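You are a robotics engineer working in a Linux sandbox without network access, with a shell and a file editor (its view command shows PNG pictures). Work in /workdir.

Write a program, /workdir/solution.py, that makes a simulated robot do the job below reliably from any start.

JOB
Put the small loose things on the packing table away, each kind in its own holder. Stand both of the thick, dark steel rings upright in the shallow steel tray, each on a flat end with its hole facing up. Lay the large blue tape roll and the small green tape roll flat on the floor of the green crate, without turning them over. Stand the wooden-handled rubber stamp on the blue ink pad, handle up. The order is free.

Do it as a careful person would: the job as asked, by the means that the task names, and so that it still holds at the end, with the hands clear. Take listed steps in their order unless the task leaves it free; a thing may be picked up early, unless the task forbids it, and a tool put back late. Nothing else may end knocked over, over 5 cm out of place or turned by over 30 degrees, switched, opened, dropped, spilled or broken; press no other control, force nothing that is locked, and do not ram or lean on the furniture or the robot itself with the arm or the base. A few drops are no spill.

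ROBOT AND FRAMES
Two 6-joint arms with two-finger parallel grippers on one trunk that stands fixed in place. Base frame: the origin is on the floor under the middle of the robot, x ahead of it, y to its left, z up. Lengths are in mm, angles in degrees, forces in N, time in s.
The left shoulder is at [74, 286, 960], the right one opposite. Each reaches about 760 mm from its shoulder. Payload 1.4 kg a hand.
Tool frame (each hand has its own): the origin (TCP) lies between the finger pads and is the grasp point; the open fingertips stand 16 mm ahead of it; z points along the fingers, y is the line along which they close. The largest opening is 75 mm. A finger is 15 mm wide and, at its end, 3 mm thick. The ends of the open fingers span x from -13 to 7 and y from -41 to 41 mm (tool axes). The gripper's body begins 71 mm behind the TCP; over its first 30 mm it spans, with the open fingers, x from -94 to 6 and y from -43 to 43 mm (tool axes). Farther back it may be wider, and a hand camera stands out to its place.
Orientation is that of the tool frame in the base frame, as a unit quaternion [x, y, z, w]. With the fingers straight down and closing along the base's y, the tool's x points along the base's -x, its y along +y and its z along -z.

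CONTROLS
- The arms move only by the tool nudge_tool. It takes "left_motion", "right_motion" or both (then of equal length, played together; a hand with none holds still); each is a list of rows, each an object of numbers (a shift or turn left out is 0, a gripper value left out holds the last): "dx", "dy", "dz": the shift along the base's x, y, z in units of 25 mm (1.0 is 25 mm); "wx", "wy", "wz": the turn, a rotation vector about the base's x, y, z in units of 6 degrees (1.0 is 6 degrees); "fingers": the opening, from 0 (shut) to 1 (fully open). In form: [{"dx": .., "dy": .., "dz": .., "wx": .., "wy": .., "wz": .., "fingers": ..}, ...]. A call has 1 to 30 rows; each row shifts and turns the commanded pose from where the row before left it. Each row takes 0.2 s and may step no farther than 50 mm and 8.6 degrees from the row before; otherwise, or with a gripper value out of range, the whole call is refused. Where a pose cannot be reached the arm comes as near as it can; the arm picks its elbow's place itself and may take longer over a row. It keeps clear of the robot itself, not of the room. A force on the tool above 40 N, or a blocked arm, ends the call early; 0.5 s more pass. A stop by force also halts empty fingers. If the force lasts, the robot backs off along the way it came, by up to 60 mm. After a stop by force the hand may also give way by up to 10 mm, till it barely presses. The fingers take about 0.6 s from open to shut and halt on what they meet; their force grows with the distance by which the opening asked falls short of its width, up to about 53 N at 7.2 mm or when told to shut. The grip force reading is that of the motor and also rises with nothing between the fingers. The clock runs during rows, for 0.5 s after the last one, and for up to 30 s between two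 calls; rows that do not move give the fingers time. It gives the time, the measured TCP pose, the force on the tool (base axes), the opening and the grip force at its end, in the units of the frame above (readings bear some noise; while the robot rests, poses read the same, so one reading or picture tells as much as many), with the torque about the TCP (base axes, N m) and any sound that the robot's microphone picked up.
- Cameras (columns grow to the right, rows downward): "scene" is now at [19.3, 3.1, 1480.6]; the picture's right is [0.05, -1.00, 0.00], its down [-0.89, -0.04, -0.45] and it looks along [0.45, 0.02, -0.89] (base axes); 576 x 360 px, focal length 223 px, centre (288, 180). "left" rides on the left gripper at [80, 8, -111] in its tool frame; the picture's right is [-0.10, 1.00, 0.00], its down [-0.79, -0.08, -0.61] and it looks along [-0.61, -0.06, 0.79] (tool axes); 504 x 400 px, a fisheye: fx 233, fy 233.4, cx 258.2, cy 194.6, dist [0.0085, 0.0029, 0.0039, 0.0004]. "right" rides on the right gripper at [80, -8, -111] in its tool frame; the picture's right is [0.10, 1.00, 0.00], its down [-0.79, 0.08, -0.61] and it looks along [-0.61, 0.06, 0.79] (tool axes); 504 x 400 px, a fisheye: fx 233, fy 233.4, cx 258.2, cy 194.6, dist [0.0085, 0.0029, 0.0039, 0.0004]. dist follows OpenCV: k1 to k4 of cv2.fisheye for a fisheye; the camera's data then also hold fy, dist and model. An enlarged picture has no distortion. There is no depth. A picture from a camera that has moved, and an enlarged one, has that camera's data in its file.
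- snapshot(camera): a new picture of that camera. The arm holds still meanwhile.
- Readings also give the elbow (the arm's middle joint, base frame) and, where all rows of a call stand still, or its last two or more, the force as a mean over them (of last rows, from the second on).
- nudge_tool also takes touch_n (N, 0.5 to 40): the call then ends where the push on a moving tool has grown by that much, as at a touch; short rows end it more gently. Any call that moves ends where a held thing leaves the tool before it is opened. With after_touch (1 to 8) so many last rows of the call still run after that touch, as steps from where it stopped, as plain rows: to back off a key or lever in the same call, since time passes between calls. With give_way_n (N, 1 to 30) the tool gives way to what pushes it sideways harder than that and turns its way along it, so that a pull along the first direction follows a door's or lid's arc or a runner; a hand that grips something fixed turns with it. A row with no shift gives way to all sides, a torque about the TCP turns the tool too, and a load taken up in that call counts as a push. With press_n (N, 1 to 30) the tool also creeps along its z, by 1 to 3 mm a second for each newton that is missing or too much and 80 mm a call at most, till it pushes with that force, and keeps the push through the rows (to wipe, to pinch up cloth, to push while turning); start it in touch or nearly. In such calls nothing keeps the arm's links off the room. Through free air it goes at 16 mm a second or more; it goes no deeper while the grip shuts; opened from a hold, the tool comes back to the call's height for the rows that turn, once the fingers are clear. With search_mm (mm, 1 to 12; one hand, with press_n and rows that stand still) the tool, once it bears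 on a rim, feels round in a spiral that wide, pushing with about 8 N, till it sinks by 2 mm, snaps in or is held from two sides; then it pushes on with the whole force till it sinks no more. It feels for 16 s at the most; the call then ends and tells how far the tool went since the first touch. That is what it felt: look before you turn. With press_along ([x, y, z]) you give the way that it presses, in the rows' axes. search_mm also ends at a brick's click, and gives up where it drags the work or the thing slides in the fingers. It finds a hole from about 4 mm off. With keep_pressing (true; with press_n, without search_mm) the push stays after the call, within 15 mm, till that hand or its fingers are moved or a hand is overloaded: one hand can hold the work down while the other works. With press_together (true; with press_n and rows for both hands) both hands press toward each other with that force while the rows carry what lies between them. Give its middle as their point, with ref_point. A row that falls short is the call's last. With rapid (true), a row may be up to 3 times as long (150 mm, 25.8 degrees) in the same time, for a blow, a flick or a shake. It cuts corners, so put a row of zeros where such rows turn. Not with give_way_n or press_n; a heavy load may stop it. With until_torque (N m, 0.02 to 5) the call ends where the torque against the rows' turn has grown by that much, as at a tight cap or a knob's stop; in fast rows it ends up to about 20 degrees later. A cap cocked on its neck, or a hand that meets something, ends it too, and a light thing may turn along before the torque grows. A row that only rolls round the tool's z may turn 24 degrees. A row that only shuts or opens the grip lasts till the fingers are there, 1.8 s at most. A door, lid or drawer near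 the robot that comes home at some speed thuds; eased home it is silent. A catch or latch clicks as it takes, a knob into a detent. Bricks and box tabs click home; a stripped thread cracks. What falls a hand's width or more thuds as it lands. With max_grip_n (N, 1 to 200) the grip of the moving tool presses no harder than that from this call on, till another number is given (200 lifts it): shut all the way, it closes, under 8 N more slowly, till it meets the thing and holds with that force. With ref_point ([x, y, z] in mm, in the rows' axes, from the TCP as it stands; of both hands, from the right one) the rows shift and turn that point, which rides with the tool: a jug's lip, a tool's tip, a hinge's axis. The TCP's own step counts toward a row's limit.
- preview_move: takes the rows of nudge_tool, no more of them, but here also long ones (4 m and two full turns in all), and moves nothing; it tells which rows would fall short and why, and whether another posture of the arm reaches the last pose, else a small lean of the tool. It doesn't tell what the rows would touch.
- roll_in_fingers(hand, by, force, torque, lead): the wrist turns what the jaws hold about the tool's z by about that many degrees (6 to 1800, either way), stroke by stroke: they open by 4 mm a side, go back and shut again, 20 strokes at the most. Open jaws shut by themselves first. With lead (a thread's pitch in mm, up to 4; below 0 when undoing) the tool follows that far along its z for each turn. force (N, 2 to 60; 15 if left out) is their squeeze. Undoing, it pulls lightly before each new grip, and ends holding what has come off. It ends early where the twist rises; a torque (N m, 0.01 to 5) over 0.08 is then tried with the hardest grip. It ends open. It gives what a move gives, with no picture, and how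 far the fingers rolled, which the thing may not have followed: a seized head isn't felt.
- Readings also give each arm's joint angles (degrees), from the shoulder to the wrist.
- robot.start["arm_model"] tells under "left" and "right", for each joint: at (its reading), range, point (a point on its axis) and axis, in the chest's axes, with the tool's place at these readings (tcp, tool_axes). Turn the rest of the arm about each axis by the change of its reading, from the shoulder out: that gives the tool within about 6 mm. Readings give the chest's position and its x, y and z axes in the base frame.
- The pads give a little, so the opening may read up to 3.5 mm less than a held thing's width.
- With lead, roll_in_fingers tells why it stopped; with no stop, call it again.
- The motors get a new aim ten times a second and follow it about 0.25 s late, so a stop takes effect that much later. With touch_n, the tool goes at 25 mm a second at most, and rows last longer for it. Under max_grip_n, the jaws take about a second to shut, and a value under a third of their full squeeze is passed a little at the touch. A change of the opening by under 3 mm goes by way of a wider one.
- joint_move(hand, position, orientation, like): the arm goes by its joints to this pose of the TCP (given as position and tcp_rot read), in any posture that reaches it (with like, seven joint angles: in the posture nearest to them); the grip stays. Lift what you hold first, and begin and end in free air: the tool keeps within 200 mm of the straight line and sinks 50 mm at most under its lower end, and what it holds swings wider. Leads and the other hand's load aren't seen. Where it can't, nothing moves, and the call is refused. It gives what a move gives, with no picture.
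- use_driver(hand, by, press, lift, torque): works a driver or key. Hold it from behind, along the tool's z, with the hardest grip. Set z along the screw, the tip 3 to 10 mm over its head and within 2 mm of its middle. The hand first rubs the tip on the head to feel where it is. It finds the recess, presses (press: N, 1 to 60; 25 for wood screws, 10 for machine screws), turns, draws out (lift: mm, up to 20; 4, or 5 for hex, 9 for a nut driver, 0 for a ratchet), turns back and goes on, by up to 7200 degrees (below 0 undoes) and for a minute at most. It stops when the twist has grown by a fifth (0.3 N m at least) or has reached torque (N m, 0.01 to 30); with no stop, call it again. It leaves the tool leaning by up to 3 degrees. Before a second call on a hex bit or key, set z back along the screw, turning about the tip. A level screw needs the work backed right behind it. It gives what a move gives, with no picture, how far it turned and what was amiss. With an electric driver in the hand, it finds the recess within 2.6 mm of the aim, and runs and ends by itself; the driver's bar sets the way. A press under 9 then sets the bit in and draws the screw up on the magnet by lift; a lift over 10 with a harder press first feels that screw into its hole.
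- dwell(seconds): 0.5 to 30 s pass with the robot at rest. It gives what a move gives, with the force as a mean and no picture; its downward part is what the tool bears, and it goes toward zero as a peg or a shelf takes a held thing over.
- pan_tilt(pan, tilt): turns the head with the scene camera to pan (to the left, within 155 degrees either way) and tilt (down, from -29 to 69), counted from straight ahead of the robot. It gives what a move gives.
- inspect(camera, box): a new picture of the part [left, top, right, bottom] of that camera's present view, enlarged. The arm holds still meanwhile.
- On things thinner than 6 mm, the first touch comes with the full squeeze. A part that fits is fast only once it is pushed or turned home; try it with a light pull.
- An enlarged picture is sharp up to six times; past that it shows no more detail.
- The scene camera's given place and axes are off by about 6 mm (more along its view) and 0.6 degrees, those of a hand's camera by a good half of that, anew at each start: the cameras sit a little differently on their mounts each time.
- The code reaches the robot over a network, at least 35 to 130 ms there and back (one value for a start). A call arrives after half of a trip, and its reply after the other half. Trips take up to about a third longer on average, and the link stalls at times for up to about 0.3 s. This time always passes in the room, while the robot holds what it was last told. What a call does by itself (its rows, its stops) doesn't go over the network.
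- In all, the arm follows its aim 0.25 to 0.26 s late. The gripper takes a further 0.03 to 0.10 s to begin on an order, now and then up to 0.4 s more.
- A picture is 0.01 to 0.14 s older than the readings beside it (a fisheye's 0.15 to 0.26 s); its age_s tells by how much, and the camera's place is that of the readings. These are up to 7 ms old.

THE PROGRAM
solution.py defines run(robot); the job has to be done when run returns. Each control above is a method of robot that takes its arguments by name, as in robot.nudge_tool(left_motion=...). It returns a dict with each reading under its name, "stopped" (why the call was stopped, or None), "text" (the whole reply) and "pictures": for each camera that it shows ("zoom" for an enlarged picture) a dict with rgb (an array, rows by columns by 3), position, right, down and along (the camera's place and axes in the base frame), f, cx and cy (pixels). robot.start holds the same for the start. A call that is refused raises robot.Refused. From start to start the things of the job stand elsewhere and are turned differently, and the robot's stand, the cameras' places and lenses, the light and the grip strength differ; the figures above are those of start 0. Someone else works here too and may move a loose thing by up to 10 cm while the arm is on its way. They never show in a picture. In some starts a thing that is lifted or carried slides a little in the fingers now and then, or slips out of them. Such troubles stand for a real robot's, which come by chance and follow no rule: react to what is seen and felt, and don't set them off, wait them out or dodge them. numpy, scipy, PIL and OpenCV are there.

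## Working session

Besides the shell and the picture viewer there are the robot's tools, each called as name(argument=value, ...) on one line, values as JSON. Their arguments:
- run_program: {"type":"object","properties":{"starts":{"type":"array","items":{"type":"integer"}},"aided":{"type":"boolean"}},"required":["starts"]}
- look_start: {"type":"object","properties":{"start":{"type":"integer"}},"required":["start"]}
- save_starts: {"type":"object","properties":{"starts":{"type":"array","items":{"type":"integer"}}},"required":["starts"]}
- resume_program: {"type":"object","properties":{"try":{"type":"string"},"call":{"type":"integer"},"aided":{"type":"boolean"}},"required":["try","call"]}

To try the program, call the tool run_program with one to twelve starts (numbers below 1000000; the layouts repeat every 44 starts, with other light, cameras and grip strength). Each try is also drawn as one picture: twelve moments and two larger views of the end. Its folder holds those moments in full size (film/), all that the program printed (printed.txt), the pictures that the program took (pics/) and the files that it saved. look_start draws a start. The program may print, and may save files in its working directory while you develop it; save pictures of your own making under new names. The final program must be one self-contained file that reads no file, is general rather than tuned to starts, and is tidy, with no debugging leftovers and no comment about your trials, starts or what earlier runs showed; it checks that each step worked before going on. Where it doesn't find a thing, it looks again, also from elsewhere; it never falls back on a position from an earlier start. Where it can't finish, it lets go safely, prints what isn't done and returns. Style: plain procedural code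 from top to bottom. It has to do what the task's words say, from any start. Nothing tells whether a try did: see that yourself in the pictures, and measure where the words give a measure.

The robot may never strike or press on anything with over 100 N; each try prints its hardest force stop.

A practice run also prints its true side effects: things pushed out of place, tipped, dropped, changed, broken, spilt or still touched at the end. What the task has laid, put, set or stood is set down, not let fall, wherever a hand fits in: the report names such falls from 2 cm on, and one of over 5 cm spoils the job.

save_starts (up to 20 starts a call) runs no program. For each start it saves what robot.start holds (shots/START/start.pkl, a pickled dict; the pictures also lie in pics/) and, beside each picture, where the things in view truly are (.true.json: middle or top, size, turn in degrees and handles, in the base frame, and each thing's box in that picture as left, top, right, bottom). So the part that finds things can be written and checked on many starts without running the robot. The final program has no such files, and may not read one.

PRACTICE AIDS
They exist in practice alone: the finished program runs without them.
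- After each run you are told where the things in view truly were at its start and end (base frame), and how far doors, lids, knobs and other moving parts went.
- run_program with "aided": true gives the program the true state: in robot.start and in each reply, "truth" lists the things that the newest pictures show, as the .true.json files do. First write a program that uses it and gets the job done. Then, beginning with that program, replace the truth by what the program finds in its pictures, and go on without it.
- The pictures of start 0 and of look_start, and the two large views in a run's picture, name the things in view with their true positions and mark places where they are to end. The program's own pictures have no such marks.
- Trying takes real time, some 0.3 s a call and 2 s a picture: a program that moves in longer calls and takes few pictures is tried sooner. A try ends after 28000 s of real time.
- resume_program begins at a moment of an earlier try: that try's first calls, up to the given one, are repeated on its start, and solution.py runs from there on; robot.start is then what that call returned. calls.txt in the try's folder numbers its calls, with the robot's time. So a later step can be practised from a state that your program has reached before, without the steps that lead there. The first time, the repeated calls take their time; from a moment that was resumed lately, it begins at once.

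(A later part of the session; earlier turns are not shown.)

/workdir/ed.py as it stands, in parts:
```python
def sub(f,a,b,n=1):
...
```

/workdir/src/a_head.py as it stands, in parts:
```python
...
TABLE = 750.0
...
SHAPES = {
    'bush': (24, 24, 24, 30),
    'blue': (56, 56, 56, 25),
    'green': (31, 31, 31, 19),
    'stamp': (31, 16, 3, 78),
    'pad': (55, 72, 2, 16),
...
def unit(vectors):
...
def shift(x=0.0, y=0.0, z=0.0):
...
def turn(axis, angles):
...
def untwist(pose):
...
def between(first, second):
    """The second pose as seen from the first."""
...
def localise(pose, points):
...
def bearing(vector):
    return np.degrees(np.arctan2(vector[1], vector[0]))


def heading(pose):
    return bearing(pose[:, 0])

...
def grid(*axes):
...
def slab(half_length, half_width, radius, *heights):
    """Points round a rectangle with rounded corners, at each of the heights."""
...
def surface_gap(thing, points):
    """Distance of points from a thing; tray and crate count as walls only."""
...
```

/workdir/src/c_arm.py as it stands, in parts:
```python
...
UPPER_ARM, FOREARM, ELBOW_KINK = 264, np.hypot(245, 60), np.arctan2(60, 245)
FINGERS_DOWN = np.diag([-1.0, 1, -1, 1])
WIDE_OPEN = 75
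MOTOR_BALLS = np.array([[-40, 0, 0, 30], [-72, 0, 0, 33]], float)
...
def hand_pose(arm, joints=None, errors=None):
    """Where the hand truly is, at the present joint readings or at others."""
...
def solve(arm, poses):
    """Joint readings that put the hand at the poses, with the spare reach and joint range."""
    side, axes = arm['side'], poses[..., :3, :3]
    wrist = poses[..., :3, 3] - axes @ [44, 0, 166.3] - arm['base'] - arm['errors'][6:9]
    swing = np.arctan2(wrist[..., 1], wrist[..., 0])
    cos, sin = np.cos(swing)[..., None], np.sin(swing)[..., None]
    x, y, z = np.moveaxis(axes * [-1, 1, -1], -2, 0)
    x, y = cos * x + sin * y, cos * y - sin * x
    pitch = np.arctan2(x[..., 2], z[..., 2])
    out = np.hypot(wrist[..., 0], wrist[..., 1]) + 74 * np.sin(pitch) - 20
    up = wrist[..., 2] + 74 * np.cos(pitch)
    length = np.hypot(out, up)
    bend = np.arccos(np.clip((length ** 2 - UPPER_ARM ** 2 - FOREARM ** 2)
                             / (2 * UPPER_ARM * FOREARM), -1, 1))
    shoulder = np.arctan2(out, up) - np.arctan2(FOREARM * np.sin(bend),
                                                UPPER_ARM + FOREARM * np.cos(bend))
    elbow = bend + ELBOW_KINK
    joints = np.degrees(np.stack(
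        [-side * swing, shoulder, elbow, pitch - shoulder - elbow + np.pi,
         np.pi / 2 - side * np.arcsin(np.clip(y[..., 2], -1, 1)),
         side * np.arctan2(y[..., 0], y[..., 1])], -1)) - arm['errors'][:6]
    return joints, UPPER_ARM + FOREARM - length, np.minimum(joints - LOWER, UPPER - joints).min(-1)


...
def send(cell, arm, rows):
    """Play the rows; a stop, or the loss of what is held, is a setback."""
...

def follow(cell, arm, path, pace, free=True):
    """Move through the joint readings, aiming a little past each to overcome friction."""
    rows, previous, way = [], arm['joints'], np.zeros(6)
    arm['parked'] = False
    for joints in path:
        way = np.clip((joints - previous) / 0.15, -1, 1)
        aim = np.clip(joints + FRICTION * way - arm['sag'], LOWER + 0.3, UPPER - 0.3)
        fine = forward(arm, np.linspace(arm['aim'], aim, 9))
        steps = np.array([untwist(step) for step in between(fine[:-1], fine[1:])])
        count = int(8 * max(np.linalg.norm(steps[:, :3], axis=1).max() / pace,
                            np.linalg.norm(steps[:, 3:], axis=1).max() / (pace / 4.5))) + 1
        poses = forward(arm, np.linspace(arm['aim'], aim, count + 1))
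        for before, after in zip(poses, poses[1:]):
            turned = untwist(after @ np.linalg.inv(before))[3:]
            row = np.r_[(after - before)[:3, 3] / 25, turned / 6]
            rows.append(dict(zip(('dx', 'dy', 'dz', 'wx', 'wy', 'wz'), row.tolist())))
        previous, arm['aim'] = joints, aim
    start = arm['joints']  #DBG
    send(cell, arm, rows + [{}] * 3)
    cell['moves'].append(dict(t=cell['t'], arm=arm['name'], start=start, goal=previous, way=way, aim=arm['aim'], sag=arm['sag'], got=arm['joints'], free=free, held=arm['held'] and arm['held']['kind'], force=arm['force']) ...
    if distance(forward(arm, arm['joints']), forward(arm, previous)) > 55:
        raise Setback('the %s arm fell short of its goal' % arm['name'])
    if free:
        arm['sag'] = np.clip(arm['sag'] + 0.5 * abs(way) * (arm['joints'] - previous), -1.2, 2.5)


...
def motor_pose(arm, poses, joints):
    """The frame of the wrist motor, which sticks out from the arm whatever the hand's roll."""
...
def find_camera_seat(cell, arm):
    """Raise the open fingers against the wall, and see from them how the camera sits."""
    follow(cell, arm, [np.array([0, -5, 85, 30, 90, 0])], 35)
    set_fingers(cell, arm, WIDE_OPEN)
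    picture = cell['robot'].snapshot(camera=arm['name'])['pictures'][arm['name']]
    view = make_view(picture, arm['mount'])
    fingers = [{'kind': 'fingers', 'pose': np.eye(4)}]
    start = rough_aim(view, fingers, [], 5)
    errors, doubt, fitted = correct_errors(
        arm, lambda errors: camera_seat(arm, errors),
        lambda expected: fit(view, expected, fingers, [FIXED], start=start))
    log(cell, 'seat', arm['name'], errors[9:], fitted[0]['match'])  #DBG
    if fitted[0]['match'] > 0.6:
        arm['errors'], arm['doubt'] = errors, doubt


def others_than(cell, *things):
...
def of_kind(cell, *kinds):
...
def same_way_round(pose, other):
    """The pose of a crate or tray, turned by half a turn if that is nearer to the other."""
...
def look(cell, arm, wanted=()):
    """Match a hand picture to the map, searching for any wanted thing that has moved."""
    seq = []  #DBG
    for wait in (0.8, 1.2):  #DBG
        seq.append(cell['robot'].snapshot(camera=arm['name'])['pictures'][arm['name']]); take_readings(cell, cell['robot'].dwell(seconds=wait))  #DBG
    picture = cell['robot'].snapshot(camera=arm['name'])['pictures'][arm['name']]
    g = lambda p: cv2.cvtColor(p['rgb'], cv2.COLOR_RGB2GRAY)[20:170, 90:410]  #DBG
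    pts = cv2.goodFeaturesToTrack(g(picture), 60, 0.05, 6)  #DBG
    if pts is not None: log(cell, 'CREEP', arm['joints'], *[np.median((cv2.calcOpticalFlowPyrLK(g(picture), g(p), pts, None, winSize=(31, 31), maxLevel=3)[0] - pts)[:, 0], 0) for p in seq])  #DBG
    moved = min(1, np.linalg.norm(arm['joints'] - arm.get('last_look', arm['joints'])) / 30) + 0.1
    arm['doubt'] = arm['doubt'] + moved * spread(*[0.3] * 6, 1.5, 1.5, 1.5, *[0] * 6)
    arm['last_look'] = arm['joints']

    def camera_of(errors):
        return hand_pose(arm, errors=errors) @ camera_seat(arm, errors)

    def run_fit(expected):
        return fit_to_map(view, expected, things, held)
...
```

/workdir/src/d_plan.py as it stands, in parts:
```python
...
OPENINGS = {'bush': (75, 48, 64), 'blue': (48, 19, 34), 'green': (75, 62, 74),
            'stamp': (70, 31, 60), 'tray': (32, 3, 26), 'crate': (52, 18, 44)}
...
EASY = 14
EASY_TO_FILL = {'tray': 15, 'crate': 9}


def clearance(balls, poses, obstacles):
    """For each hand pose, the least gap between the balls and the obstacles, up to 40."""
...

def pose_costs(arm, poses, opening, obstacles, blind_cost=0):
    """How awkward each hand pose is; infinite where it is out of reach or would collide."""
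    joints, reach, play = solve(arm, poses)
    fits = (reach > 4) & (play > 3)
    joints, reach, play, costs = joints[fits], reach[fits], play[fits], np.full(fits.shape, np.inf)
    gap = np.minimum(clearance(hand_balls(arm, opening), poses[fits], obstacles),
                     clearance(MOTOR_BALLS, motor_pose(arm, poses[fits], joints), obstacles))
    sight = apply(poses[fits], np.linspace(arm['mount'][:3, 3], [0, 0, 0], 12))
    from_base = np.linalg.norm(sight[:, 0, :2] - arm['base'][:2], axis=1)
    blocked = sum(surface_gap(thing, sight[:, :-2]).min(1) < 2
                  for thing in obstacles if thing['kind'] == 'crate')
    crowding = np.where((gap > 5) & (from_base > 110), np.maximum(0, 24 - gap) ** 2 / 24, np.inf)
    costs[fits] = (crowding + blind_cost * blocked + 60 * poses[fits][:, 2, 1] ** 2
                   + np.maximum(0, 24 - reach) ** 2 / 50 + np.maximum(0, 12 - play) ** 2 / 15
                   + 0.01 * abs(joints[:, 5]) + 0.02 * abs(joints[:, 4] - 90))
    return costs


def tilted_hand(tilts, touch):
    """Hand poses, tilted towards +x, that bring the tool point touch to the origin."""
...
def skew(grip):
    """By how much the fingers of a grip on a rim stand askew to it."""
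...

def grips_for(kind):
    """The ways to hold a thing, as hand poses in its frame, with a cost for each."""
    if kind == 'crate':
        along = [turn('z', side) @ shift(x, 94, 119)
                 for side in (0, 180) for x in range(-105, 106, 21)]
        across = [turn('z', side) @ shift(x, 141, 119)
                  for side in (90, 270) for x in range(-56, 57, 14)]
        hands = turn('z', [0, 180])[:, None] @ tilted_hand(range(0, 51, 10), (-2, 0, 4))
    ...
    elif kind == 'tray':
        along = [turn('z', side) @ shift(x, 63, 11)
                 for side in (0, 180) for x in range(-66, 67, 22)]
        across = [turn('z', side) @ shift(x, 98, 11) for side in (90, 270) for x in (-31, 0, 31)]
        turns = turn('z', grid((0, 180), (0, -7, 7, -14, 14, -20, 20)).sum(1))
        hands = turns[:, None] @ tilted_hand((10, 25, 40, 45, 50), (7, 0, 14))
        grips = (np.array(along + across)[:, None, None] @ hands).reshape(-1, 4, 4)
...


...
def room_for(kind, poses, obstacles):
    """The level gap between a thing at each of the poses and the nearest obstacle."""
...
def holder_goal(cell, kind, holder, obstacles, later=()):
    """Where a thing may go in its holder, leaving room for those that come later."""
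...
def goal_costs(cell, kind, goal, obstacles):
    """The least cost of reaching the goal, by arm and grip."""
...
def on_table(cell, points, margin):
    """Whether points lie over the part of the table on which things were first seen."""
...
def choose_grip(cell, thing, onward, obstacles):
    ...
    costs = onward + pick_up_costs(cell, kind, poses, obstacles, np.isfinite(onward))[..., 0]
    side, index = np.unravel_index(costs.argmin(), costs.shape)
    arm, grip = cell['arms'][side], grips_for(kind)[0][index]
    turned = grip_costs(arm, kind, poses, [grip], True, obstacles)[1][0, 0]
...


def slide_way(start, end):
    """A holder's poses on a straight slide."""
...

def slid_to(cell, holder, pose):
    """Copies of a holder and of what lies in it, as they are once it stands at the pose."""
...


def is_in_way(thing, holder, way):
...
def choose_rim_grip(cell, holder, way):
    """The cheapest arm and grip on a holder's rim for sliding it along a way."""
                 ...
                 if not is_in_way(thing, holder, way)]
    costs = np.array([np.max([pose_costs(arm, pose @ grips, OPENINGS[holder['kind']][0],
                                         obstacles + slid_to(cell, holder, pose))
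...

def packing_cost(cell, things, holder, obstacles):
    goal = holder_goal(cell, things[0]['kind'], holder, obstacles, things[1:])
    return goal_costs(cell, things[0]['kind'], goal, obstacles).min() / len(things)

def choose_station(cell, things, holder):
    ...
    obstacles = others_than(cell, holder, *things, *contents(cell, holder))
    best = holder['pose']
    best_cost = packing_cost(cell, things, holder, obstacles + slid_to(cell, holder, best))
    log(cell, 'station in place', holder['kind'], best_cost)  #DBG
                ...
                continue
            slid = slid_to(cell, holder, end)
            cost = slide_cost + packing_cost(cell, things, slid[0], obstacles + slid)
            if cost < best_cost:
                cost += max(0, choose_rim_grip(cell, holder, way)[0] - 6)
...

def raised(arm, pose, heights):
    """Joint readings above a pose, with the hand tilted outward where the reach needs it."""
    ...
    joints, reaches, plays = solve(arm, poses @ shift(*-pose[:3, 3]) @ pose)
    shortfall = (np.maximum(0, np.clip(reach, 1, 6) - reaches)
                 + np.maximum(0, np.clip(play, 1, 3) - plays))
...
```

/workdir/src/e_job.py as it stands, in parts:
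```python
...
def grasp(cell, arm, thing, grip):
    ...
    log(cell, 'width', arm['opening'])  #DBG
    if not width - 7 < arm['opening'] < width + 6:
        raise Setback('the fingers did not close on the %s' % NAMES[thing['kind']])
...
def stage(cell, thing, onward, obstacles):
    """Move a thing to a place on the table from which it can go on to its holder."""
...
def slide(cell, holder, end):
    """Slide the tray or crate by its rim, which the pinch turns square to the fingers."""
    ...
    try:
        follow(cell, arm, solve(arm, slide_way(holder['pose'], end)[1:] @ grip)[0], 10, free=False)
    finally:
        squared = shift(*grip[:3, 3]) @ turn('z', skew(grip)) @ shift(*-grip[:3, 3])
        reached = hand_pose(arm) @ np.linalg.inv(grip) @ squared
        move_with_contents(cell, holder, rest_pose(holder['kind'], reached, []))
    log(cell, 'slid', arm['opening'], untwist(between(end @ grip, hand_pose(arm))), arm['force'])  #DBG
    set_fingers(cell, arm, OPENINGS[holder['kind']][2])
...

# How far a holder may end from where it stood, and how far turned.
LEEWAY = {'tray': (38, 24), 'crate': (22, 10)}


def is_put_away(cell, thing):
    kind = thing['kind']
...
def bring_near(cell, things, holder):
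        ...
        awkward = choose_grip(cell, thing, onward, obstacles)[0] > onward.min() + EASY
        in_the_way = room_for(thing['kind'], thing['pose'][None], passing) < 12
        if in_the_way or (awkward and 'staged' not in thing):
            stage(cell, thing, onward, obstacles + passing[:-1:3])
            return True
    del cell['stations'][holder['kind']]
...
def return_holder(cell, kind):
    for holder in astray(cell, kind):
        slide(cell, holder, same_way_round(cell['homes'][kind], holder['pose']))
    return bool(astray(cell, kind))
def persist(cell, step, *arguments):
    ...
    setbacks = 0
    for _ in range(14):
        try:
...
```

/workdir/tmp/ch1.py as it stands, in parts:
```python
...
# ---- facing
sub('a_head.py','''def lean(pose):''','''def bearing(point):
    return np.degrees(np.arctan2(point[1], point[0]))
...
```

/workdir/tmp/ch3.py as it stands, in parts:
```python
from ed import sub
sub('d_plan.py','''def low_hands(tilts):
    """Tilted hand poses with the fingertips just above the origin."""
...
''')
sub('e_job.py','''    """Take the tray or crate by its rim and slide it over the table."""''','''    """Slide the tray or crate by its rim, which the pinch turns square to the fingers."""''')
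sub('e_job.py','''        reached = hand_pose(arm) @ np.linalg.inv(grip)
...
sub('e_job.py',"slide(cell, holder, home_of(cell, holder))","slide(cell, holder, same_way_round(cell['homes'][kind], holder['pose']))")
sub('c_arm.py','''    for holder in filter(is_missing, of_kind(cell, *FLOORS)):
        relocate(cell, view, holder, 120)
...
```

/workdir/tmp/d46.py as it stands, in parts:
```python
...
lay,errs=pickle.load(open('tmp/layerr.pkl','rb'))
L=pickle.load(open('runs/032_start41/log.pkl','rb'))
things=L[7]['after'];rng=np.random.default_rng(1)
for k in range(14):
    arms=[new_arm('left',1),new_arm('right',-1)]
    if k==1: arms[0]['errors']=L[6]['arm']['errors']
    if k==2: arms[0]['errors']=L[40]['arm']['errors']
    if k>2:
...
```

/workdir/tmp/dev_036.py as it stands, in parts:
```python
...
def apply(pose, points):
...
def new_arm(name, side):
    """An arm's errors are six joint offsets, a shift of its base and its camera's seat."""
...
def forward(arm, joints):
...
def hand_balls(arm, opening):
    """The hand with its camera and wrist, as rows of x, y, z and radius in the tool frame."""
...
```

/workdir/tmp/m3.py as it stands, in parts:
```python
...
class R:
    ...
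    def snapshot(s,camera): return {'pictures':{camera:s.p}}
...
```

View /workdir/tmp/g.png

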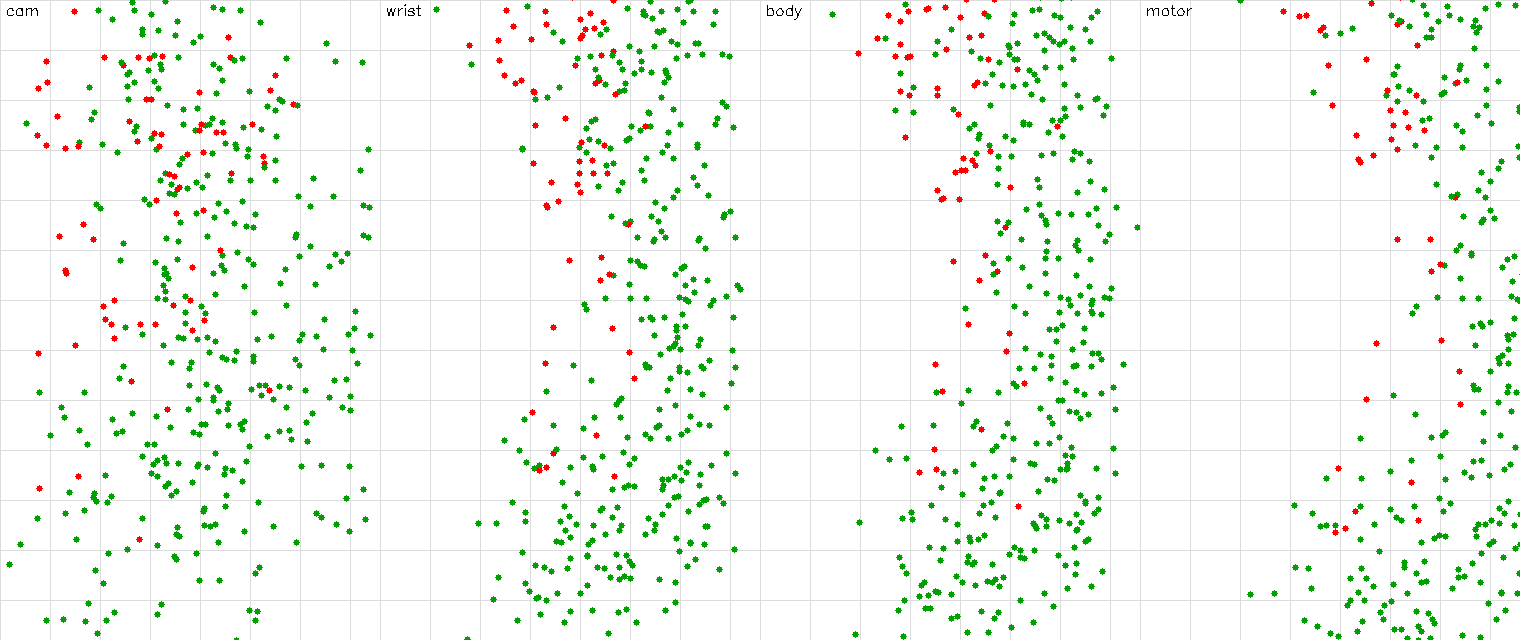

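```bash
cd /workdir && cat > tmp/d54.py <<'E'
exec(open('tmp/dev_036.py').read())
import re
O=pickle.load(open('runs/041_start41/out.pkl','rb'))
arm=new_arm('left',1)
P=np.array([o[0] for o in O]);J=np.array([o[1] for o in O]);bad=np.array(['body' in o[2] for o in O])
short=np.array([float(re.search(r'short by ([\d.]+)',o[2])[1]) if k else 0 for o,k in zip(O,bad)])
row=[re.search(r'row (\d)',o[2])[1] if k else '' for o,k in zip(O,bad)]
print(np.unique(row,return_counts=True))
b=hand_balls(arm,75)
pts=apply(P,b[:,:3]);r=b[:,3]
from scipy.optimize import differential_evolution
def gaps(v):
    X,Y,z0,z1,R,mc,mf=v
    d=np.stack([pts[...,0]-X,abs(pts[...,1])-Y,np.maximum(pts[...,2]-z1,z0-pts[...,2])],-1)
    g=np.linalg.norm(np.maximum(d,0),axis=-1)+np.minimum(d.max(-1),0)-r
    g=g-np.where(b[:,0]>20,mc,np.where(b[:,2]>-60,mf,0))
    cyl=np.hypot(pts[...,0]-60,pts[...,1]-300)-R-r
    return np.minimum(g,np.where(pts[...,2]>z1-20,cyl,99)).min(1)
def loss(v):
    g=gaps(v);return np.log1p(np.exp(np.clip(np.where(bad,g,-g)/4,-30,6))).sum()
res=differential_evolution(loss,[(80,230),(300,480),(600,900),(780,950),(20,110),(-40,40),(-40,40)],seed=1,maxiter=60,popsize=12)
g=gaps(res.x);print(res.x,res.fun,((g<0)!=bad).sum())
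for i in np.where((g<0)!=bad)[0]: print(bad[i],row[i],g[i].round(),short[i],P[i,:3,3],J[i])
E
OMP_NUM_THREADS=1 python3 tmp/d54.py
```

```text
(array(['', '2'], dtype='<U1'), array([348,  72]))
[156.2 427.8 699.6 845.4  55.9  12.3  10. ] 20.394670008228236 7
False  -0.0 0.0 [202.3 232.6 895.4] [ 22.4 -10.5 134.1  58.4  89.7   9.5]
True 2 4.0 4.0 [188.5 312.1 873. ] [  6.9 -20.5 146.2  54.5  90.1 -38. ]
True 2 6.0 19.0 [209.6 168.6 892. ] [ 46.5 -30.8 148.6  36.3 102.1  23.4]
False  -1.0 0.0 [142.1 409.5 894.9] [-61.9 -15.4 138.2  60.2  88.7  22.9]
False  -1.0 0.0 [313.8 151.7 788.2] [ 33.5  12.2 141.2   4.6 103.1  29.3]
True 2 2.0 19.0 [212.1 -36.5 810.7] [ 67.9  30.4 104.7  45.4  80.  -93.6]
True 2 2.0 3.0 [238.3 369.1 767. ] [-21.9   8.5 151.5  11.5  91.1   7.1]
```

```bash
cd /workdir && cat > tmp/d55.py <<'E'
exec(open('tmp/dev_036.py').read())
import glob
def gap(name,J):
    arm=new_arm(name,1 if name=='left' else -1)
    b=hand_balls(arm,75);r=b[:,3]
    pts=apply(forward(arm,np.array(J,float)),b[:,:3])
    d=np.stack([pts[...,0]-156,abs(pts[...,1])-428,pts[...,2]-845],-1)
    g=np.linalg.norm(np.maximum(d,0),axis=-1)+np.minimum(d.max(-1),0)-r
    cyl=np.hypot(pts[...,0]-60,abs(pts[...,1])-300)-56-r
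    return g.min().round(),cyl.min().round(),pts[g.argmin()]
for J in ([-31.8,16.7,139,16.1,88.9,-2.5],[-31.9,19.4,140,12,88.9,-2.5],[-50.2,8.5,137.5,36.9,73.9,99.6],[-50.3,15.4,140.8,27.7,73.8,99.6],[-46.9,11.7,139.3,31.6,78.7,102.4]):
    print(J,gap('left',J),forward(new_arm('left',1),np.array(J))[:3,3])
G=[]
for f in sum([glob.glob(f'runs/{a}*/moves.pkl') for a in ('025','026','027','028','029','030','031')],[]):
    for m in pickle.load(open(f,'rb')): G.append((*gap(m['arm'],m['got']),m['got'],f[5:22]))
G.sort(key=lambda g:min(g[:2]));print(len(G))
for g in G[:60:3]: print(g)
E
OMP_NUM_THREADS=1 python3 tmp/d55.py
```

```text
[-31.8, 16.7, 139, 16.1, 88.9, -2.5] (np.float64(20.0), np.float64(64.0), array([168.1, 383.5, 879.8])) [266.5 426.5 770.1]
[-31.9, 19.4, 140, 12, 88.9, -2.5] (np.float64(7.0), np.float64(63.0), array([167.6, 383.5, 865.6])) [266.6 427.1 756.6]
[-50.2, 8.5, 137.5, 36.9, 73.9, 99.6] (np.float64(20.0), np.float64(109.0), array([160.7, 431.2, 864.7])) [282.3 429.6 829.7]
[-50.3, 15.4, 140.8, 27.7, 73.8, 99.6] (np.float64(1.0), np.float64(104.0), array([157.4, 427.3, 829.1])) [278.6 425.4 793. ]
[-46.9, 11.7, 139.3, 31.6, 78.7, 102.4] (np.float64(7.0), np.float64(108.0), array([162.3, 428.2, 847.8])) [281.2 427.  804.5]
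7224
(np.float64(16.0), np.float64(59.0), array([ 178.3, -358.4,  870. ]), array([-21.3,  13.3, 143.4,   9.2,  88.6,  -1.5]), '030_start361663/m')
(np.float64(23.0), np.float64(56.0), array([ 183.8, -337.9,  873.5]), array([-11. ,  14.5, 142.5,  11.7,  90.9,  -1.7]), '027_start395328/m')
(np.float64(24.0), np.float64(140.0), array([197.2, 136.7, 842.6]), array([ 33.7,  12.8, 141.5,   3.6, 118.2,  46.2]), '025_start482032/m')
(np.float64(24.0), np.float64(148.0), array([196.7, 126.7, 846. ]), array([ 32.5,  13.4, 140.2,  10.4, 118.4,  55.6]), '027_start244301/m')
(np.float64(26.0), np.float64(104.0), array([ 199.4, -126.2,  790.6]), array([ 34.3,  20.8, 143.2,  22.7, 135. ,  92.7]), '025_start188481/m')
(np.float64(27.0), np.float64(105.0), array([ 199.7, -126.9,  821.7]), array([ 34.1,  13.5, 141.9,  30.7, 135. ,  92. ]), '025_start188481/m')
(np.float64(27.0), np.float64(143.0), array([200.5, -93.9, 805.9]), array([ 38. ,  18.8, 142.7,   9.1, 128.3,  79.5]), '026_start243590/m')
(np.float64(27.0), np.float64(120.0), array([198.2, 165.2, 856.7]), array([ 29.6,  11.8, 141.1,   3.2, 108.6,  33.2]), '030_start788844/m')
(np.float64(28.0), np.float64(151.0), array([ 200.7, -125.6,  789.4]), array([ 39.2,  23.8, 142.3, -10.3, 127.2,  46. ]), '029_start405124/m')
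(np.float64(29.0), np.float64(74.0), array([ 197.8, -351.1,  863.9]), array([-17.5,  16.2, 140.7,   7.6,  90.6,   0.9]), '025_start711849/m')
(np.float64(29.0), np.float64(152.0), array([ 201.7, -125.1,  827.3]), array([ 39.2,  15.2, 140.6,  -0.4, 126.9,  45.5]), '028_start392848/m')
(np.float64(30.0), np.float64(76.0), array([ 198.9, -353.2,  865. ]), array([-18. ,  17. , 139.7,   8.8,  90.1,   0.6]), '025_start298733/m')
(np.float64(30.0), np.float64(147.0), array([195.2, 126.7, 871. ]), array([ 32.7,   8.9, 137.9,  18.1, 118.5,  55.8]), '027_start244301/m')
(np.float64(32.0), np.float64(73.0), array([ 204.5, -323.1,  852.8]), array([ -7.5,  15.3, 143.7,   1.3,  91.6,   2.6]), '029_start725201/m')
(np.float64(33.0), np.float64(197.0), array([205.8,  73. , 847.1]), array([ 56.1,  38.8,  97.1,  48.4, 124.3,  96.3]), '030_start423869/m')
(np.float64(34.0), np.float64(70.0), array([ 202.9, -301.3,  863.7]), array([  5.9,  15.2, 142.1,   7.2,  88.1,  -3.6]), '028_start128734/m')
(np.float64(34.0), np.float64(196.0), array([207.3,  75.1, 846.4]), array([ 56.1,  39.3,  96.4,  48.5, 124.3,  96.3]), '030_start423869/m')
(np.float64(35.0), np.float64(194.0), array([207.6,  77.5, 850.2]), array([ 56.2,  39.1,  95.8,  49.3, 124.1,  96.8]), '025_start711849/m')
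(np.float64(35.0), np.float64(130.0), array([ 190.8, -152.5,  833.5]), array([ 67.7,  66.2,  49.4,  63.2,  99.7, -71.1]), '028_start392848/m')
(np.float64(35.0), np.float64(196.0), array([208. ,  76. , 845.4]), array([ 56.1,  39.3,  96.6,  47.8, 124.4,  96.3]), '030_start423869/m')
```

```bash
cd /workdir && cp -r src src_v5 && cat > tmp/e1.py <<'E'
from ed import sub
# creep debug out
s=open('src/c_arm.py').read()
a=s.index("    seq = []  #DBG");b=s.index("    moved = min(1,")
s=s[:a]+"    picture = cell['robot'].snapshot(camera=arm['name'])['pictures'][arm['name']]\n"+s[b:]
open('src/c_arm.py','w').write(s)

sub('a_head.py','''    return np.degrees(np.arctan2(vector[1], vector[0]))


def heading(pose):
    return bearing(pose[:, 0])''','''    return np.degrees(np.arctan2(vector[..., 1], vector[..., 0]))


def heading(pose):
    return bearing(pose[..., 0])''')

# never command the stretched arm
sub('c_arm.py','''    bend = np.arccos(np.clip((length ** 2 - UPPER_ARM ** 2 - FOREARM ** 2)
                             / (2 * UPPER_ARM * FOREARM), -1, 1))''','''    bend = np.arccos(np.clip((length ** 2 - UPPER_ARM ** 2 - FOREARM ** 2)
                             / (2 * UPPER_ARM * FOREARM), -1, np.cos(LEAST_BEND)))''')
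sub('c_arm.py','''FINGERS_DOWN =''','''LEAST_BEND = np.radians(13)
FINGERS_DOWN =''')
sub('c_arm.py','''def follow(cell, arm, path, pace, free=True):
    """Move through the joint readings, aiming a little past each to overcome friction."""
''','''def straightness(joints):
    """This grows as the arm nears full stretch, where the hand lags far behind its readings."""
    return 1 / np.maximum(joints[..., 2] - np.degrees(ELBOW_KINK), 10)


def rows_between(arm, start, end, pace):
    """Rows along a straight line of joint readings, shorter where the arm is stretched."""
    joints = np.linspace(start, end, 17)
    poses = forward(arm, joints)
    steps = np.array([untwist(step) for step in between(poses[:-1], poses[1:])])
    needs = np.max([np.linalg.norm(steps[:, :3], axis=1) / pace,
                    np.linalg.norm(steps[:, 3:], axis=1) / (pace / 4.5),
                    600 * abs(np.diff(straightness(joints)))], 0)
    times = np.r_[0, np.cumsum(needs + 1e-6)]
    shares = np.interp(np.linspace(0, times[-1], int(times[-1]) + 2), times, np.linspace(0, 1, 17))
    poses = forward(arm, start + shares[:, None] * (end - start))
    rows = [np.r_[(after - before)[:3, 3] / 25, untwist(after @ np.linalg.inv(before))[3:] / 6]
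            for before, after in zip(poses, poses[1:])]
    return [dict(zip(('dx', 'dy', 'dz', 'wx', 'wy', 'wz'), row.tolist())) for row in rows]


def follow(cell, arm, path, pace, free=True):
    """Move through the joint readings, aiming a little past each to overcome friction."""
''')
s=open('src/c_arm.py').read()
a=s.index("        fine = forward(arm, np.linspace(arm['aim'], aim, 9))");b=s.index("        previous, arm['aim'] = joints, aim")
s=s[:a]+"        rows += rows_between(arm, arm['aim'], aim, pace)\n"+s[b:]
open('src/c_arm.py','w').write(s)
sub('c_arm.py',"send(cell, arm, rows + [{}] * 3)","send(cell, arm, rows + [{}] * int(3 + 2000 * straightness(previous) ** 2))")

# the robot's own stand
sub('d_plan.py','''EASY_TO_FILL = {'tray': 15, 'crate': 9}
''','''EASY_TO_FILL = {'tray': 15, 'crate': 9}
# The front, side and top of the robot's own stand.
STAND = np.array([156, 428, 845])
''')
sub('d_plan.py','''def pose_costs(''','''def stand_clearance(arm, balls, joints):
    """The gap between the balls and the robot's stand, less the margin that the robot keeps."""
    outside = np.maximum(abs(apply(forward(arm, joints), balls[:, :3])) - STAND, 0)
    return (np.linalg.norm(outside, axis=-1) - balls[:, 3]).min(-1) - 12


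def pose_costs(''')
sub('d_plan.py','''    gap = np.minimum(clearance(hand_balls(arm, opening), poses[fits], obstacles),
                     clearance(MOTOR_BALLS, motor_pose(arm, poses[fits], joints), obstacles))
''','''    balls, near = hand_balls(arm, opening), poses[fits][:, 0, 3] < STAND[0] + 220
    gap = np.minimum(clearance(balls, poses[fits], obstacles),
                     clearance(MOTOR_BALLS, motor_pose(arm, poses[fits], joints), obstacles))
    gap[near] = np.minimum(gap[near], stand_clearance(arm, balls, joints[near]))
''')
sub('d_plan.py',"np.maximum(0, np.clip(reach, 1, 6) - reaches)","np.maximum(0, np.clip(reach, 4, 12) - reaches)")

# rim grips
sub('d_plan.py','''def grips_for(kind):''','''def squared(grips, share=1):
    """Grips on a rim, turned by a share of the way towards standing square to it."""
    places = shift(grips[..., 0, 3], grips[..., 1, 3])
    return places @ turn('z', -share * skew(grips)) @ np.linalg.inv(places) @ grips


def grips_for(kind):''')
sub('d_plan.py','''        along = [turn('z', side) @ shift(x, 63, 11)
                 for side in (0, 180) for x in range(-66, 67, 22)]
        across = [turn('z', side) @ shift(x, 98, 11) for side in (90, 270) for x in (-31, 0, 31)]
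        turns = turn('z', grid((0, 180), (0, -7, 7, -14, 14, -20, 20)).sum(1))
        hands = turns[:, None] @ tilted_hand((10, 25, 40, 45, 50), (7, 0, 14))''','''        along = [turn('z', side) @ shift(x, 63, 13)
                 for side in (0, 180) for x in (-73, -55, 0, 55, 73)]
        across = [turn('z', side) @ shift(x, 98, 13) for side in (90, 270) for x in (-31, 0, 31)]
        turns = turn('z', grid((0, 180), (0, -10, 10, -20, 20)).sum(1))
        hands = turns[:, None] @ tilted_hand((10, 25, 40, 46, 51), (7, 0, 14))''')
sub('d_plan.py','''def slid_to(''','''def hand_way(way, grips):
    """The hand's poses on a slide; a skew grip is square to the holder by the end."""
    return np.array([pose @ squared(grips, share)
                     for pose, share in zip(way, np.linspace(0, 1, len(way)))])


def slid_to(''')
s=open('src/d_plan.py').read()
a=s.index("    costs = np.array([np.max([pose_costs(arm, pose @ grips");b=s.index("    side, index = np.unravel_index(costs.argmin(), costs.shape)\n    return costs.min(), cell['arms'][side], grips[index]")
s=s[:a]+'''    hands, pull = hand_way(way, grips), unit(localise(way[0], way[-1][:3, 3]))
    costs = np.zeros((2, len(grips)))
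    for side, arm in enumerate(cell['arms']):
        for index in [*range(0, len(way) - 1, 3), -1]:
            costs[side] = np.maximum(costs[side], pose_costs(
                arm, hands[index], OPENINGS[holder['kind']][0],
                obstacles + slid_to(cell, holder, way[index])))
        costs[side] += np.maximum(0, 22 - solve(arm, hands[[0, -1]])[1].min(0))
    costs += extra + abs(np.cross(grips[:, :3, 3], pull)[:, 2]) / 30 + abs(skew(grips)) / 3
'''+s[b:]
open('src/d_plan.py','w').write(s)
sub('d_plan.py','''    best = holder['pose']
    best_cost = packing_cost(cell, things, holder, obstacles + slid_to(cell, holder, best))''','''    best = holder['pose']
    best_cost = packing_cost(cell, things, holder, best, obstacles)''')
sub('d_plan.py','''def packing_cost(cell, things, holder, obstacles):
    goal = holder_goal(cell, things[0]['kind'], holder, obstacles, things[1:])
    return goal_costs(cell, things[0]['kind'], goal, obstacles).min() / len(things)''','''def packing_cost(cell, things, holder, pose, obstacles):
    """The mean cost of setting the things into a holder that stands at the pose."""
    slid = slid_to(cell, holder, pose)
    goal = holder_goal(cell, things[0]['kind'], slid[0], obstacles + slid, things[1:])
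    return goal_costs(cell, things[0]['kind'], goal, obstacles + slid).min() / len(things)''')
sub('d_plan.py','''            slid = slid_to(cell, holder, end)
            cost = slide_cost + packing_cost(cell, things, slid[0], obstacles + slid)
''','''            cost = slide_cost + packing_cost(cell, things, holder, end, obstacles)
''')

sub('e_job.py','''        follow(cell, arm, solve(arm, slide_way(holder['pose'], end)[1:] @ grip)[0], 10, free=False)
    finally:
        squared = shift(*grip[:3, 3]) @ turn('z', skew(grip)) @ shift(*-grip[:3, 3])
        reached = hand_pose(arm) @ np.linalg.inv(grip) @ squared
''','''        hands = hand_way(slide_way(holder['pose'], end), grip)
        follow(cell, arm, solve(arm, hands[1:])[0], 10, free=False)
    finally:
        reached = hand_pose(arm) @ np.linalg.inv(squared(grip))
''')
sub('e_job.py',"untwist(between(end @ grip, hand_pose(arm)))","untwist(between(hands[-1], hand_pose(arm)))")
E
PYTHONPATH=. python3 tmp/e1.py && python3 build.py && grep -n "bearing(" src/*.py && sed -i "s/runs\/032_start41\/log.pkl/runs\/036_start129\/log.pkl/; s/L\[7\]\['after'\]/L[8]['after']/; s/L\[6\]\['arm'\]/L[8]['arm']/; s/L\[40\]\['arm'\]/L[24]['arm']/; s/range(14)/range(8)/" tmp/d46.py && OMP_NUM_THREADS=1 python3 tmp/d46.py
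```

```text
1742 lines
src/a_head.py:93:def bearing(vector):
src/a_head.py:98:    return bearing(pose[..., 0])
src/b_vision.py:332:    eye, axes = view['pose'][:3, 3], turn('z', bearing(middle))[:3, :3].T
src/d_plan.py:274:    towards = [np.radians(bearing(arm['base'] - best[:3, 3])) for arm in cell['arms']]
src/e_job.py:272:            pose = (shift(*arm['base'][:2], TABLE + 220) @ turn('z', bearing(way))
src/e_job.py:346:    bearings = [bearing(thing['pose'][:3, 3]) for thing in cell['things']]
station in place tray inf
station [-179.3  -15.9] 12.454602080653304
   grip 11.2 left [-61.4  64.1  27.3] 51.0 -10 (array([ 16. ,  71. ,  51.1,  10.3, 111.3,  18.4]), np.float64(27.198393238647498), np.float64(37.13359658950617)) 5.9
station in place tray inf
station [-179.3  -15.9] 21.41568639864095
   grip 19.9 left [-61.1  65.2  27.3] 51.0 -20 (array([ 14.6,  76.1,  43.7,  16.5, 100.8,  10.5]), np.float64(18.317650317899904), np.float64(29.651134800958303)) 5.1
station in place tray inf
station [0. 0.] inf
station in place tray inf
station [-179.3  -15.9] 18.859442019787657
   grip 17.3 left [-61.1  65.2  27.3] 51.0 -20 (array([ 13.9,  74.2,  45.2,  13.3, 101.1,  10.1]), np.float64(20.476835242481002), np.float64(31.234113471190355)) 5.0
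station in place tray inf
station [-179.3  -15.9] 12.487673977870596
   grip 11.2 left [-61.4  64.1  27.3] 51.0 -10 (array([ 15.7,  71. ,  51.9,  10.1, 112.3,  19.7]), np.float64(28.76767778477398), np.float64(37.9150175819615)) 5.5
station in place tray 40.7933423611688
station [-87.6  20.7] 8.799048683373464
   grip 5.3 left [-61.5  63.   27.3] 51.0 0 (array([ 18.2,  72.5,  46.9,  14.9, 120.4,  28.2]), np.float64(22.21090977872234), np.float64(32.9325844293551)) 1.6
station in place tray inf
station [-149.4  -13.2] 12.461930748996124
   grip 11.2 left [-61.4  64.1  27.3] 51.0 -10 (array([ 17.7,  70.5,  51.8,   7.6, 112.6,  18.9]), np.float64(28.771123871922498), np.float64(37.821447033534895)) 4.8
station in place tray inf
station [-179.3  -15.9] 12.152399810803972
   grip 11.0 left [-61.5  63.   27.3] 51.0 0 (array([ 19. ,  74.1,  43.6,  16.3, 120.5,  27.3]), np.float64(17.841031611813094), np.float64(29.601404668022866)) 5.3
```

```bash
cd /workdir && cat > tmp/d56.py <<'E'
exec(open('show.py').read().split("if __name__")[0])
def log(cell,*w): print(*w)
L=pickle.load(open('runs/036_start129/log.pkl','rb'))
things=L[8]['after']
for k in (8,24):
    arms=[new_arm('left',1),new_arm('right',-1)];arms[0]['errors']=L[k]['arm']['errors']
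    cell={'things':things,'arms':arms}
    cell['table']=cv2.convexHull(np.vstack([apply(t['pose'],slab(*SHAPES[t['kind']][:3],0)) for t in things])[:,:2].astype(np.float32))
    holder=of_kind(cell,'tray')[0];b=of_kind(cell,'bush')
    obstacles = others_than(cell, holder, *b)
    towards = [np.radians(bearing(arm['base'] - holder['pose'][:3, 3])) for arm in cell['arms']]
    for length in range(60,211,30):
        for angle in np.unique(np.round(np.add.outer(towards, (-0.45, 0, 0.45)) % (2 * np.pi), 2)):
            end = shift(length * np.cos(angle), length * np.sin(angle)) @ holder['pose'];way=slide_way(holder['pose'],end)
            w=[o['kind'] for o in obstacles if is_in_way(o,holder,way)]
            t=on_table(cell, apply(end, slab(*SHAPES['tray'][:3], 0)), -55).all()
            if w or not t: continue
            print(length,np.degrees(angle).round(),'pack',round(packing_cost(cell,b,holder,end,obstacles),1),'grip',round(choose_rim_grip(cell,holder,way)[0],1),[is_in_way(o,holder,way) for o in b])
E
OMP_NUM_THREADS=1 python3 tmp/d56.py
```

```text
60 141.0 pack 34.3 grip 26.7 [np.False_, np.False_]
60 167.0 pack 33.4 grip 19.0 [np.False_, np.False_]
60 185.0 pack 34.1 grip 19.9 [np.False_, np.False_]
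60 193.0 pack 35.0 grip 20.2 [np.False_, np.False_]
60 211.0 pack 38.1 grip 20.9 [np.False_, np.False_]
60 237.0 pack inf grip 31.0 [np.False_, np.False_]
90 167.0 pack 9.5 grip 19.0 [np.False_, np.False_]
90 185.0 pack 12.8 grip 19.9 [np.False_, np.False_]
90 193.0 pack 14.0 grip 20.2 [np.False_, np.False_]
90 211.0 pack 22.8 grip 28.3 [np.False_, np.False_]
120 167.0 pack 4.3 grip 19.0 [np.False_, np.False_]
120 185.0 pack 4.7 grip 19.9 [np.True_, np.False_]
120 193.0 pack 5.9 grip 20.2 [np.True_, np.False_]
120 211.0 pack 13.1 grip 36.5 [np.True_, np.False_]
150 185.0 pack 2.2 grip 19.9 [np.True_, np.False_]
150 193.0 pack 3.1 grip 20.2 [np.True_, np.False_]
150 211.0 pack 6.7 grip 36.5 [np.True_, np.False_]
180 185.0 pack 1.5 grip 19.9 [np.True_, np.False_]
180 193.0 pack 1.8 grip 20.2 [np.True_, np.False_]
180 211.0 pack 3.6 grip 36.5 [np.True_, np.False_]
210 185.0 pack 1.1 grip 19.9 [np.True_, np.False_]
210 193.0 pack 1.4 grip 20.2 [np.True_, np.False_]
60 141.0 pack 38.8 grip inf [np.False_, np.False_]
60 167.0 pack 37.7 grip inf [np.False_, np.False_]
60 185.0 pack 38.3 grip inf [np.False_, np.False_]
60 193.0 pack 38.6 grip inf [np.False_, np.False_]
60 211.0 pack 41.4 grip inf [np.False_, np.False_]
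60 237.0 pack inf grip inf [np.False_, np.False_]
90 167.0 pack 17.7 grip inf [np.False_, np.False_]
90 185.0 pack 20.2 grip inf [np.False_, np.False_]
90 193.0 pack 23.2 grip inf [np.False_, np.False_]
90 211.0 pack 38.1 grip inf [np.False_, np.False_]
120 167.0 pack 6.9 grip inf [np.False_, np.False_]
120 185.0 pack 8.3 grip inf [np.True_, np.False_]
120 193.0 pack 10.6 grip inf [np.True_, np.False_]
120 211.0 pack 18.7 grip inf [np.True_, np.False_]
150 185.0 pack 4.3 grip inf [np.True_, np.False_]
150 193.0 pack 4.4 grip inf [np.True_, np.False_]
150 211.0 pack 11.2 grip inf [np.True_, np.False_]
180 185.0 pack 1.8 grip inf [np.True_, np.False_]
180 193.0 pack 2.1 grip inf [np.True_, np.False_]
180 211.0 pack 5.7 grip inf [np.True_, np.False_]
210 185.0 pack 1.4 grip inf [np.True_, np.False_]
210 193.0 pack 1.6 grip inf [np.True_, np.False_]
```

```bash
cd /workdir && cat > tmp/d57.py <<'E'
exec(open('show.py').read().split("if __name__")[0])
L=pickle.load(open('runs/036_start129/log.pkl','rb'))
things=L[8]['after'];tray=[t for t in things if t['kind']=='tray'][0]
a=new_arm('left',1);a['errors']=L[24]['arm']['errors']
for h in (13,15):
 for x in (-55,-62,-68,-73):
  for sk in (-10,-20):
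    P=tray['pose']@shift(x,63,h)@turn('z',sk)@tilted_hand(51,(7,0,14))
    b=hand_balls(a,32)
    g=surface_gap(tray,apply(P,b[:,:3]))-b[:,3]
    print(h,x,sk,'reach',solve(a,P)[1].round(),'gap',g.min().round(1),b[g.argmin()],clearance(b,P[None],things).round(1),pose_costs(a,P[None],32,things))
E
OMP_NUM_THREADS=1 python3 tmp/d57.py
```

```text
13 -55 -10 reach -8.0 gap 13.8 [  7. -29. -24.   0.] [13.8] [inf]
13 -55 -20 reach 1.0 gap 12.4 [  7. -29. -24.   0.] [12.4] [inf]
13 -62 -10 reach -3.0 gap 10.8 [  7. -24. -12.   0.] [10.8] [inf]
13 -62 -20 reach 6.0 gap 8.1 [  7. -24. -12.   0.] [8.1] [17.2]
13 -68 -10 reach 2.0 gap 5.9 [  7. -24. -12.   0.] [5.9] [inf]
13 -68 -20 reach 11.0 gap 4.4 [  7. -24. -12.   0.] [4.4] [inf]
13 -73 -10 reach 6.0 gap 4.4 [  7. -24. -12.   0.] [4.4] [inf]
13 -73 -20 reach 15.0 gap 4.4 [  7. -24. -12.   0.] [4.4] [inf]
15 -55 -10 reach -8.0 gap 15.2 [-8. 19. 14.  0.] [15.2] [inf]
15 -55 -20 reach 1.0 gap 12.7 [-8. 19. 14.  0.] [12.7] [inf]
15 -62 -10 reach -3.0 gap 11.8 [  7. -24. -12.   0.] [11.8] [inf]
15 -62 -20 reach 6.0 gap 9.3 [  7. -24. -12.   0.] [9.3] [15.7]
15 -68 -10 reach 2.0 gap 7.5 [  7. -24. -12.   0.] [7.5] [inf]
15 -68 -20 reach 11.0 gap 6.4 [  7. -24. -12.   0.] [6.4] [16.6]
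15 -73 -10 reach 6.0 gap 6.4 [  7. -24. -12.   0.] [6.4] [20.3]
15 -73 -20 reach 15.0 gap 5.6 [  7. -21.   0.   0.] [5.6] [16.1]
```

```bash
cd /workdir && cat > tmp/e2.py <<'E'
from ed import sub
sub('d_plan.py','''shift(x, 63, 13)
                 for side in (0, 180) for x in (-73, -55, 0, 55, 73)]''','''shift(x, 63, 15)
                 for side in (0, 180) for x in (-72, -55, 0, 55, 72)]''')
sub('d_plan.py','shift(x, 98, 13)','shift(x, 98, 15)')
sub('d_plan.py','''            cost = slide_cost + packing_cost(cell, things, holder, end, obstacles)
''','''            cost = (slide_cost + packing_cost(cell, things, holder, end, obstacles)
                    + 1.5 * sum(is_in_way(thing, holder, way) for thing in things))
''')
sub('d_plan.py','''def packing_cost(''','''def camera_track(cell, holder, way):
    """Stand-ins for the hand's camera wherever it passes low over the table on a slide."""
    _, arm, grip = choose_rim_grip(cell, holder, way)
    places = (hand_way(way, grip) @ arm['mount'])[::-2, :3, 3]
    return [{'kind': 'green', 'pose': shift(x, y, TABLE)} for x, y, z in places if z < TABLE + 90]


def packing_cost(''')
sub('d_plan.py','''def raised(''','''def choose_return(cell, holder):
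    """Where a holder goes back to: its first place, or as near to that as a hand reaches."""
    home = same_way_round(cell['homes'][holder['kind']], holder['pose'])
    length, angle = LEEWAY[holder['kind']]
    best, best_cost = home, np.inf
    for short, turned in grid((0, 0.35, 0.7), (0, -0.35, 0.35, -0.7, 0.7)):
        cost = 12 * (short + abs(turned))
        if cost + 4 < best_cost:
            offset = short * length * unit((holder['pose'] - home)[:3, 3])
            end = shift(*offset) @ home @ turn('z', turned * angle)
            cost += choose_rim_grip(cell, holder, slide_way(holder['pose'], end))[0]
            if cost < best_cost:
                best, best_cost = end, cost
    log(cell, 'return', untwist(between(home, best)), best_cost)  #DBG
    return best


def raised(''')
sub('e_job.py','''# How far a holder may end from where it stood, and how far turned.
LEEWAY = {'tray': (38, 24), 'crate': (22, 10)}


''','')
sub('d_plan.py','''# The front, side''','''# How far a holder may end from where it stood, and how far turned.
LEEWAY = {'tray': (38, 24), 'crate': (22, 10)}
# The front, side''')
sub('e_job.py',"slide(cell, holder, same_way_round(cell['homes'][kind], holder['pose']))","slide(cell, holder, choose_return(cell, holder))")
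sub('e_job.py','''        in_the_way = room_for(thing['kind'], thing['pose'][None], passing) < 12
        if in_the_way or (awkward and 'staged' not in thing):
            stage(cell, thing, onward, obstacles + passing[:-1:3])
''','''        if is_in_way(thing, holder, way) or (awkward and 'staged' not in thing):
            stage(cell, thing, onward, obstacles + passing[:-1:3] + camera_track(cell, holder, way))
''')
sub('e_job.py',"if not width - 7 < arm['opening'] < width + 6:","if not max(width - 7, width / 2) < arm['opening'] < width + 6:")
E
PYTHONPATH=. python3 tmp/e2.py && python3 build.py && OMP_NUM_THREADS=1 python3 tmp/d46.py; grep -n "^# ----.*the job" -A4 src/e_job.py; git diff --no-index --stat src_v4 src | tail -1; grep -n "in_the_way" -B12 -A8 src_v4/e_job.py
```

```text
1764 lines
station in place tray inf
station [-116.8   27.5] 11.586948297384419
   grip 9.2 left [-61.4  64.1  29.3] 51.0 -10 (array([ 16. ,  70.8,  51.1,  10.6, 111.3,  18.4]), np.float64(27.16938511269791), np.float64(37.113482743018224)) 5.7
station in place tray inf
station [-116.8   27.5] 21.90526959061008
   grip 18.6 left [-78.4  64.1  29.3] 51.0 -10 (array([ 17.4,  73.9,  47. ,  17.9, 110.4,  19.4]), np.float64(22.52278045457649), np.float64(33.00844390310414)) 5.1
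station in place tray inf
station [-179.3  -15.9] 35.865022695410914
   grip 32.5 left [-78.1  65.2  29.3] 51.0 -20 (array([ 14.4,  75.9,  42.1,  17.7, 101.5,   9.9]), np.float64(14.142951705178575), np.float64(28.146154702483564)) 4.8
station in place tray inf
station [-116.8   27.5] 19.31236130476284
   grip 16.1 left [-61.1  65.2  29.3] 51.0 -20 (array([ 13.9,  74. ,  45.2,  13.5, 101.1,  10.1]), np.float64(20.47214030321544), np.float64(31.23037488945237)) 4.8
station in place tray inf
station [-116.8   27.5] 11.541464541385876
   grip 9.2 left [-61.4  64.1  29.3] 51.0 -10 (array([ 15.7,  70.8,  51.9,  10.3, 112.3,  19.7]), np.float64(28.746307503263722), np.float64(37.9005993957474)) 5.5
station in place tray 40.7933423611688
station [-87.6  20.7] 8.799048683373464
   grip 5.0 left [-61.5  63.   29.3] 51.0 0 (array([ 18.2,  72.3,  46.9,  15.1, 120.4,  28.2]), np.float64(22.183489414675932), np.float64(32.911596075367676)) 1.6
station in place tray inf
station [-116.8   27.5] 11.590761662236941
   grip 9.2 left [-61.4  64.1  29.3] 51.0 -10 (array([ 17.7,  70.3,  51.8,   7.8, 112.6,  18.9]), np.float64(28.749290691200997), np.float64(37.80671733625643)) 6.1
station in place tray inf
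station [-116.8   27.5] 11.377586680171031
   grip 9.2 left [-61.4  64.1  29.3] 51.0 -10 (array([ 17.4,  69.2,  53.9,   6.9, 112.2,  18.3]), np.float64(31.972684119157577), np.float64(39.93159643175759)) 4.8
296:# ---------------------------------------------------------------- the job
297-
298-def is_put_away(cell, thing):
299-    kind = thing['kind']
300-    points = apply(thing['pose'], slab(*SHAPES[kind][:3], 0))
327-    """Clear the crate's way or slide it within reach; False when it stands well already."""
328-    if cell['station'] is None:
329-        cell['station'] = choose_station(cell, tapes, crate)
330-    if distance(crate['pose'], cell['station']) < 15:
331-        return False
332-    way = [dict(crate, pose=pose) for pose in crate_way(crate['pose'], cell['station'])]
333-    for index, tape in enumerate(tapes):
334-        obstacles = others_than(cell, crate, tape) + way[-1:]
335-        later = tapes[:index] + tapes[index + 1:]
336-        goal = holder_goal(cell, tape['kind'], way[-1], obstacles, later)
337-        onward = goal_costs(cell, tape['kind'], goal, obstacles)
338-        awkward = choose_grip(cell, tape, onward, obstacles)[0] > onward.min() + EASY
339:        in_the_way = room_for(tape['kind'], tape['pose'][None], way) < 12
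340:        if in_the_way or (awkward and 'staged' not in tape):
341-            stage(cell, tape, onward, obstacles + way[:-1:3])
342-            return True
343-    end, cell['station'] = cell['station'], None
344-    slide_crate(cell, crate, end)
345-    return True
346-
347-
348-def fill_holder(cell, kind):bash: git: command not found
```

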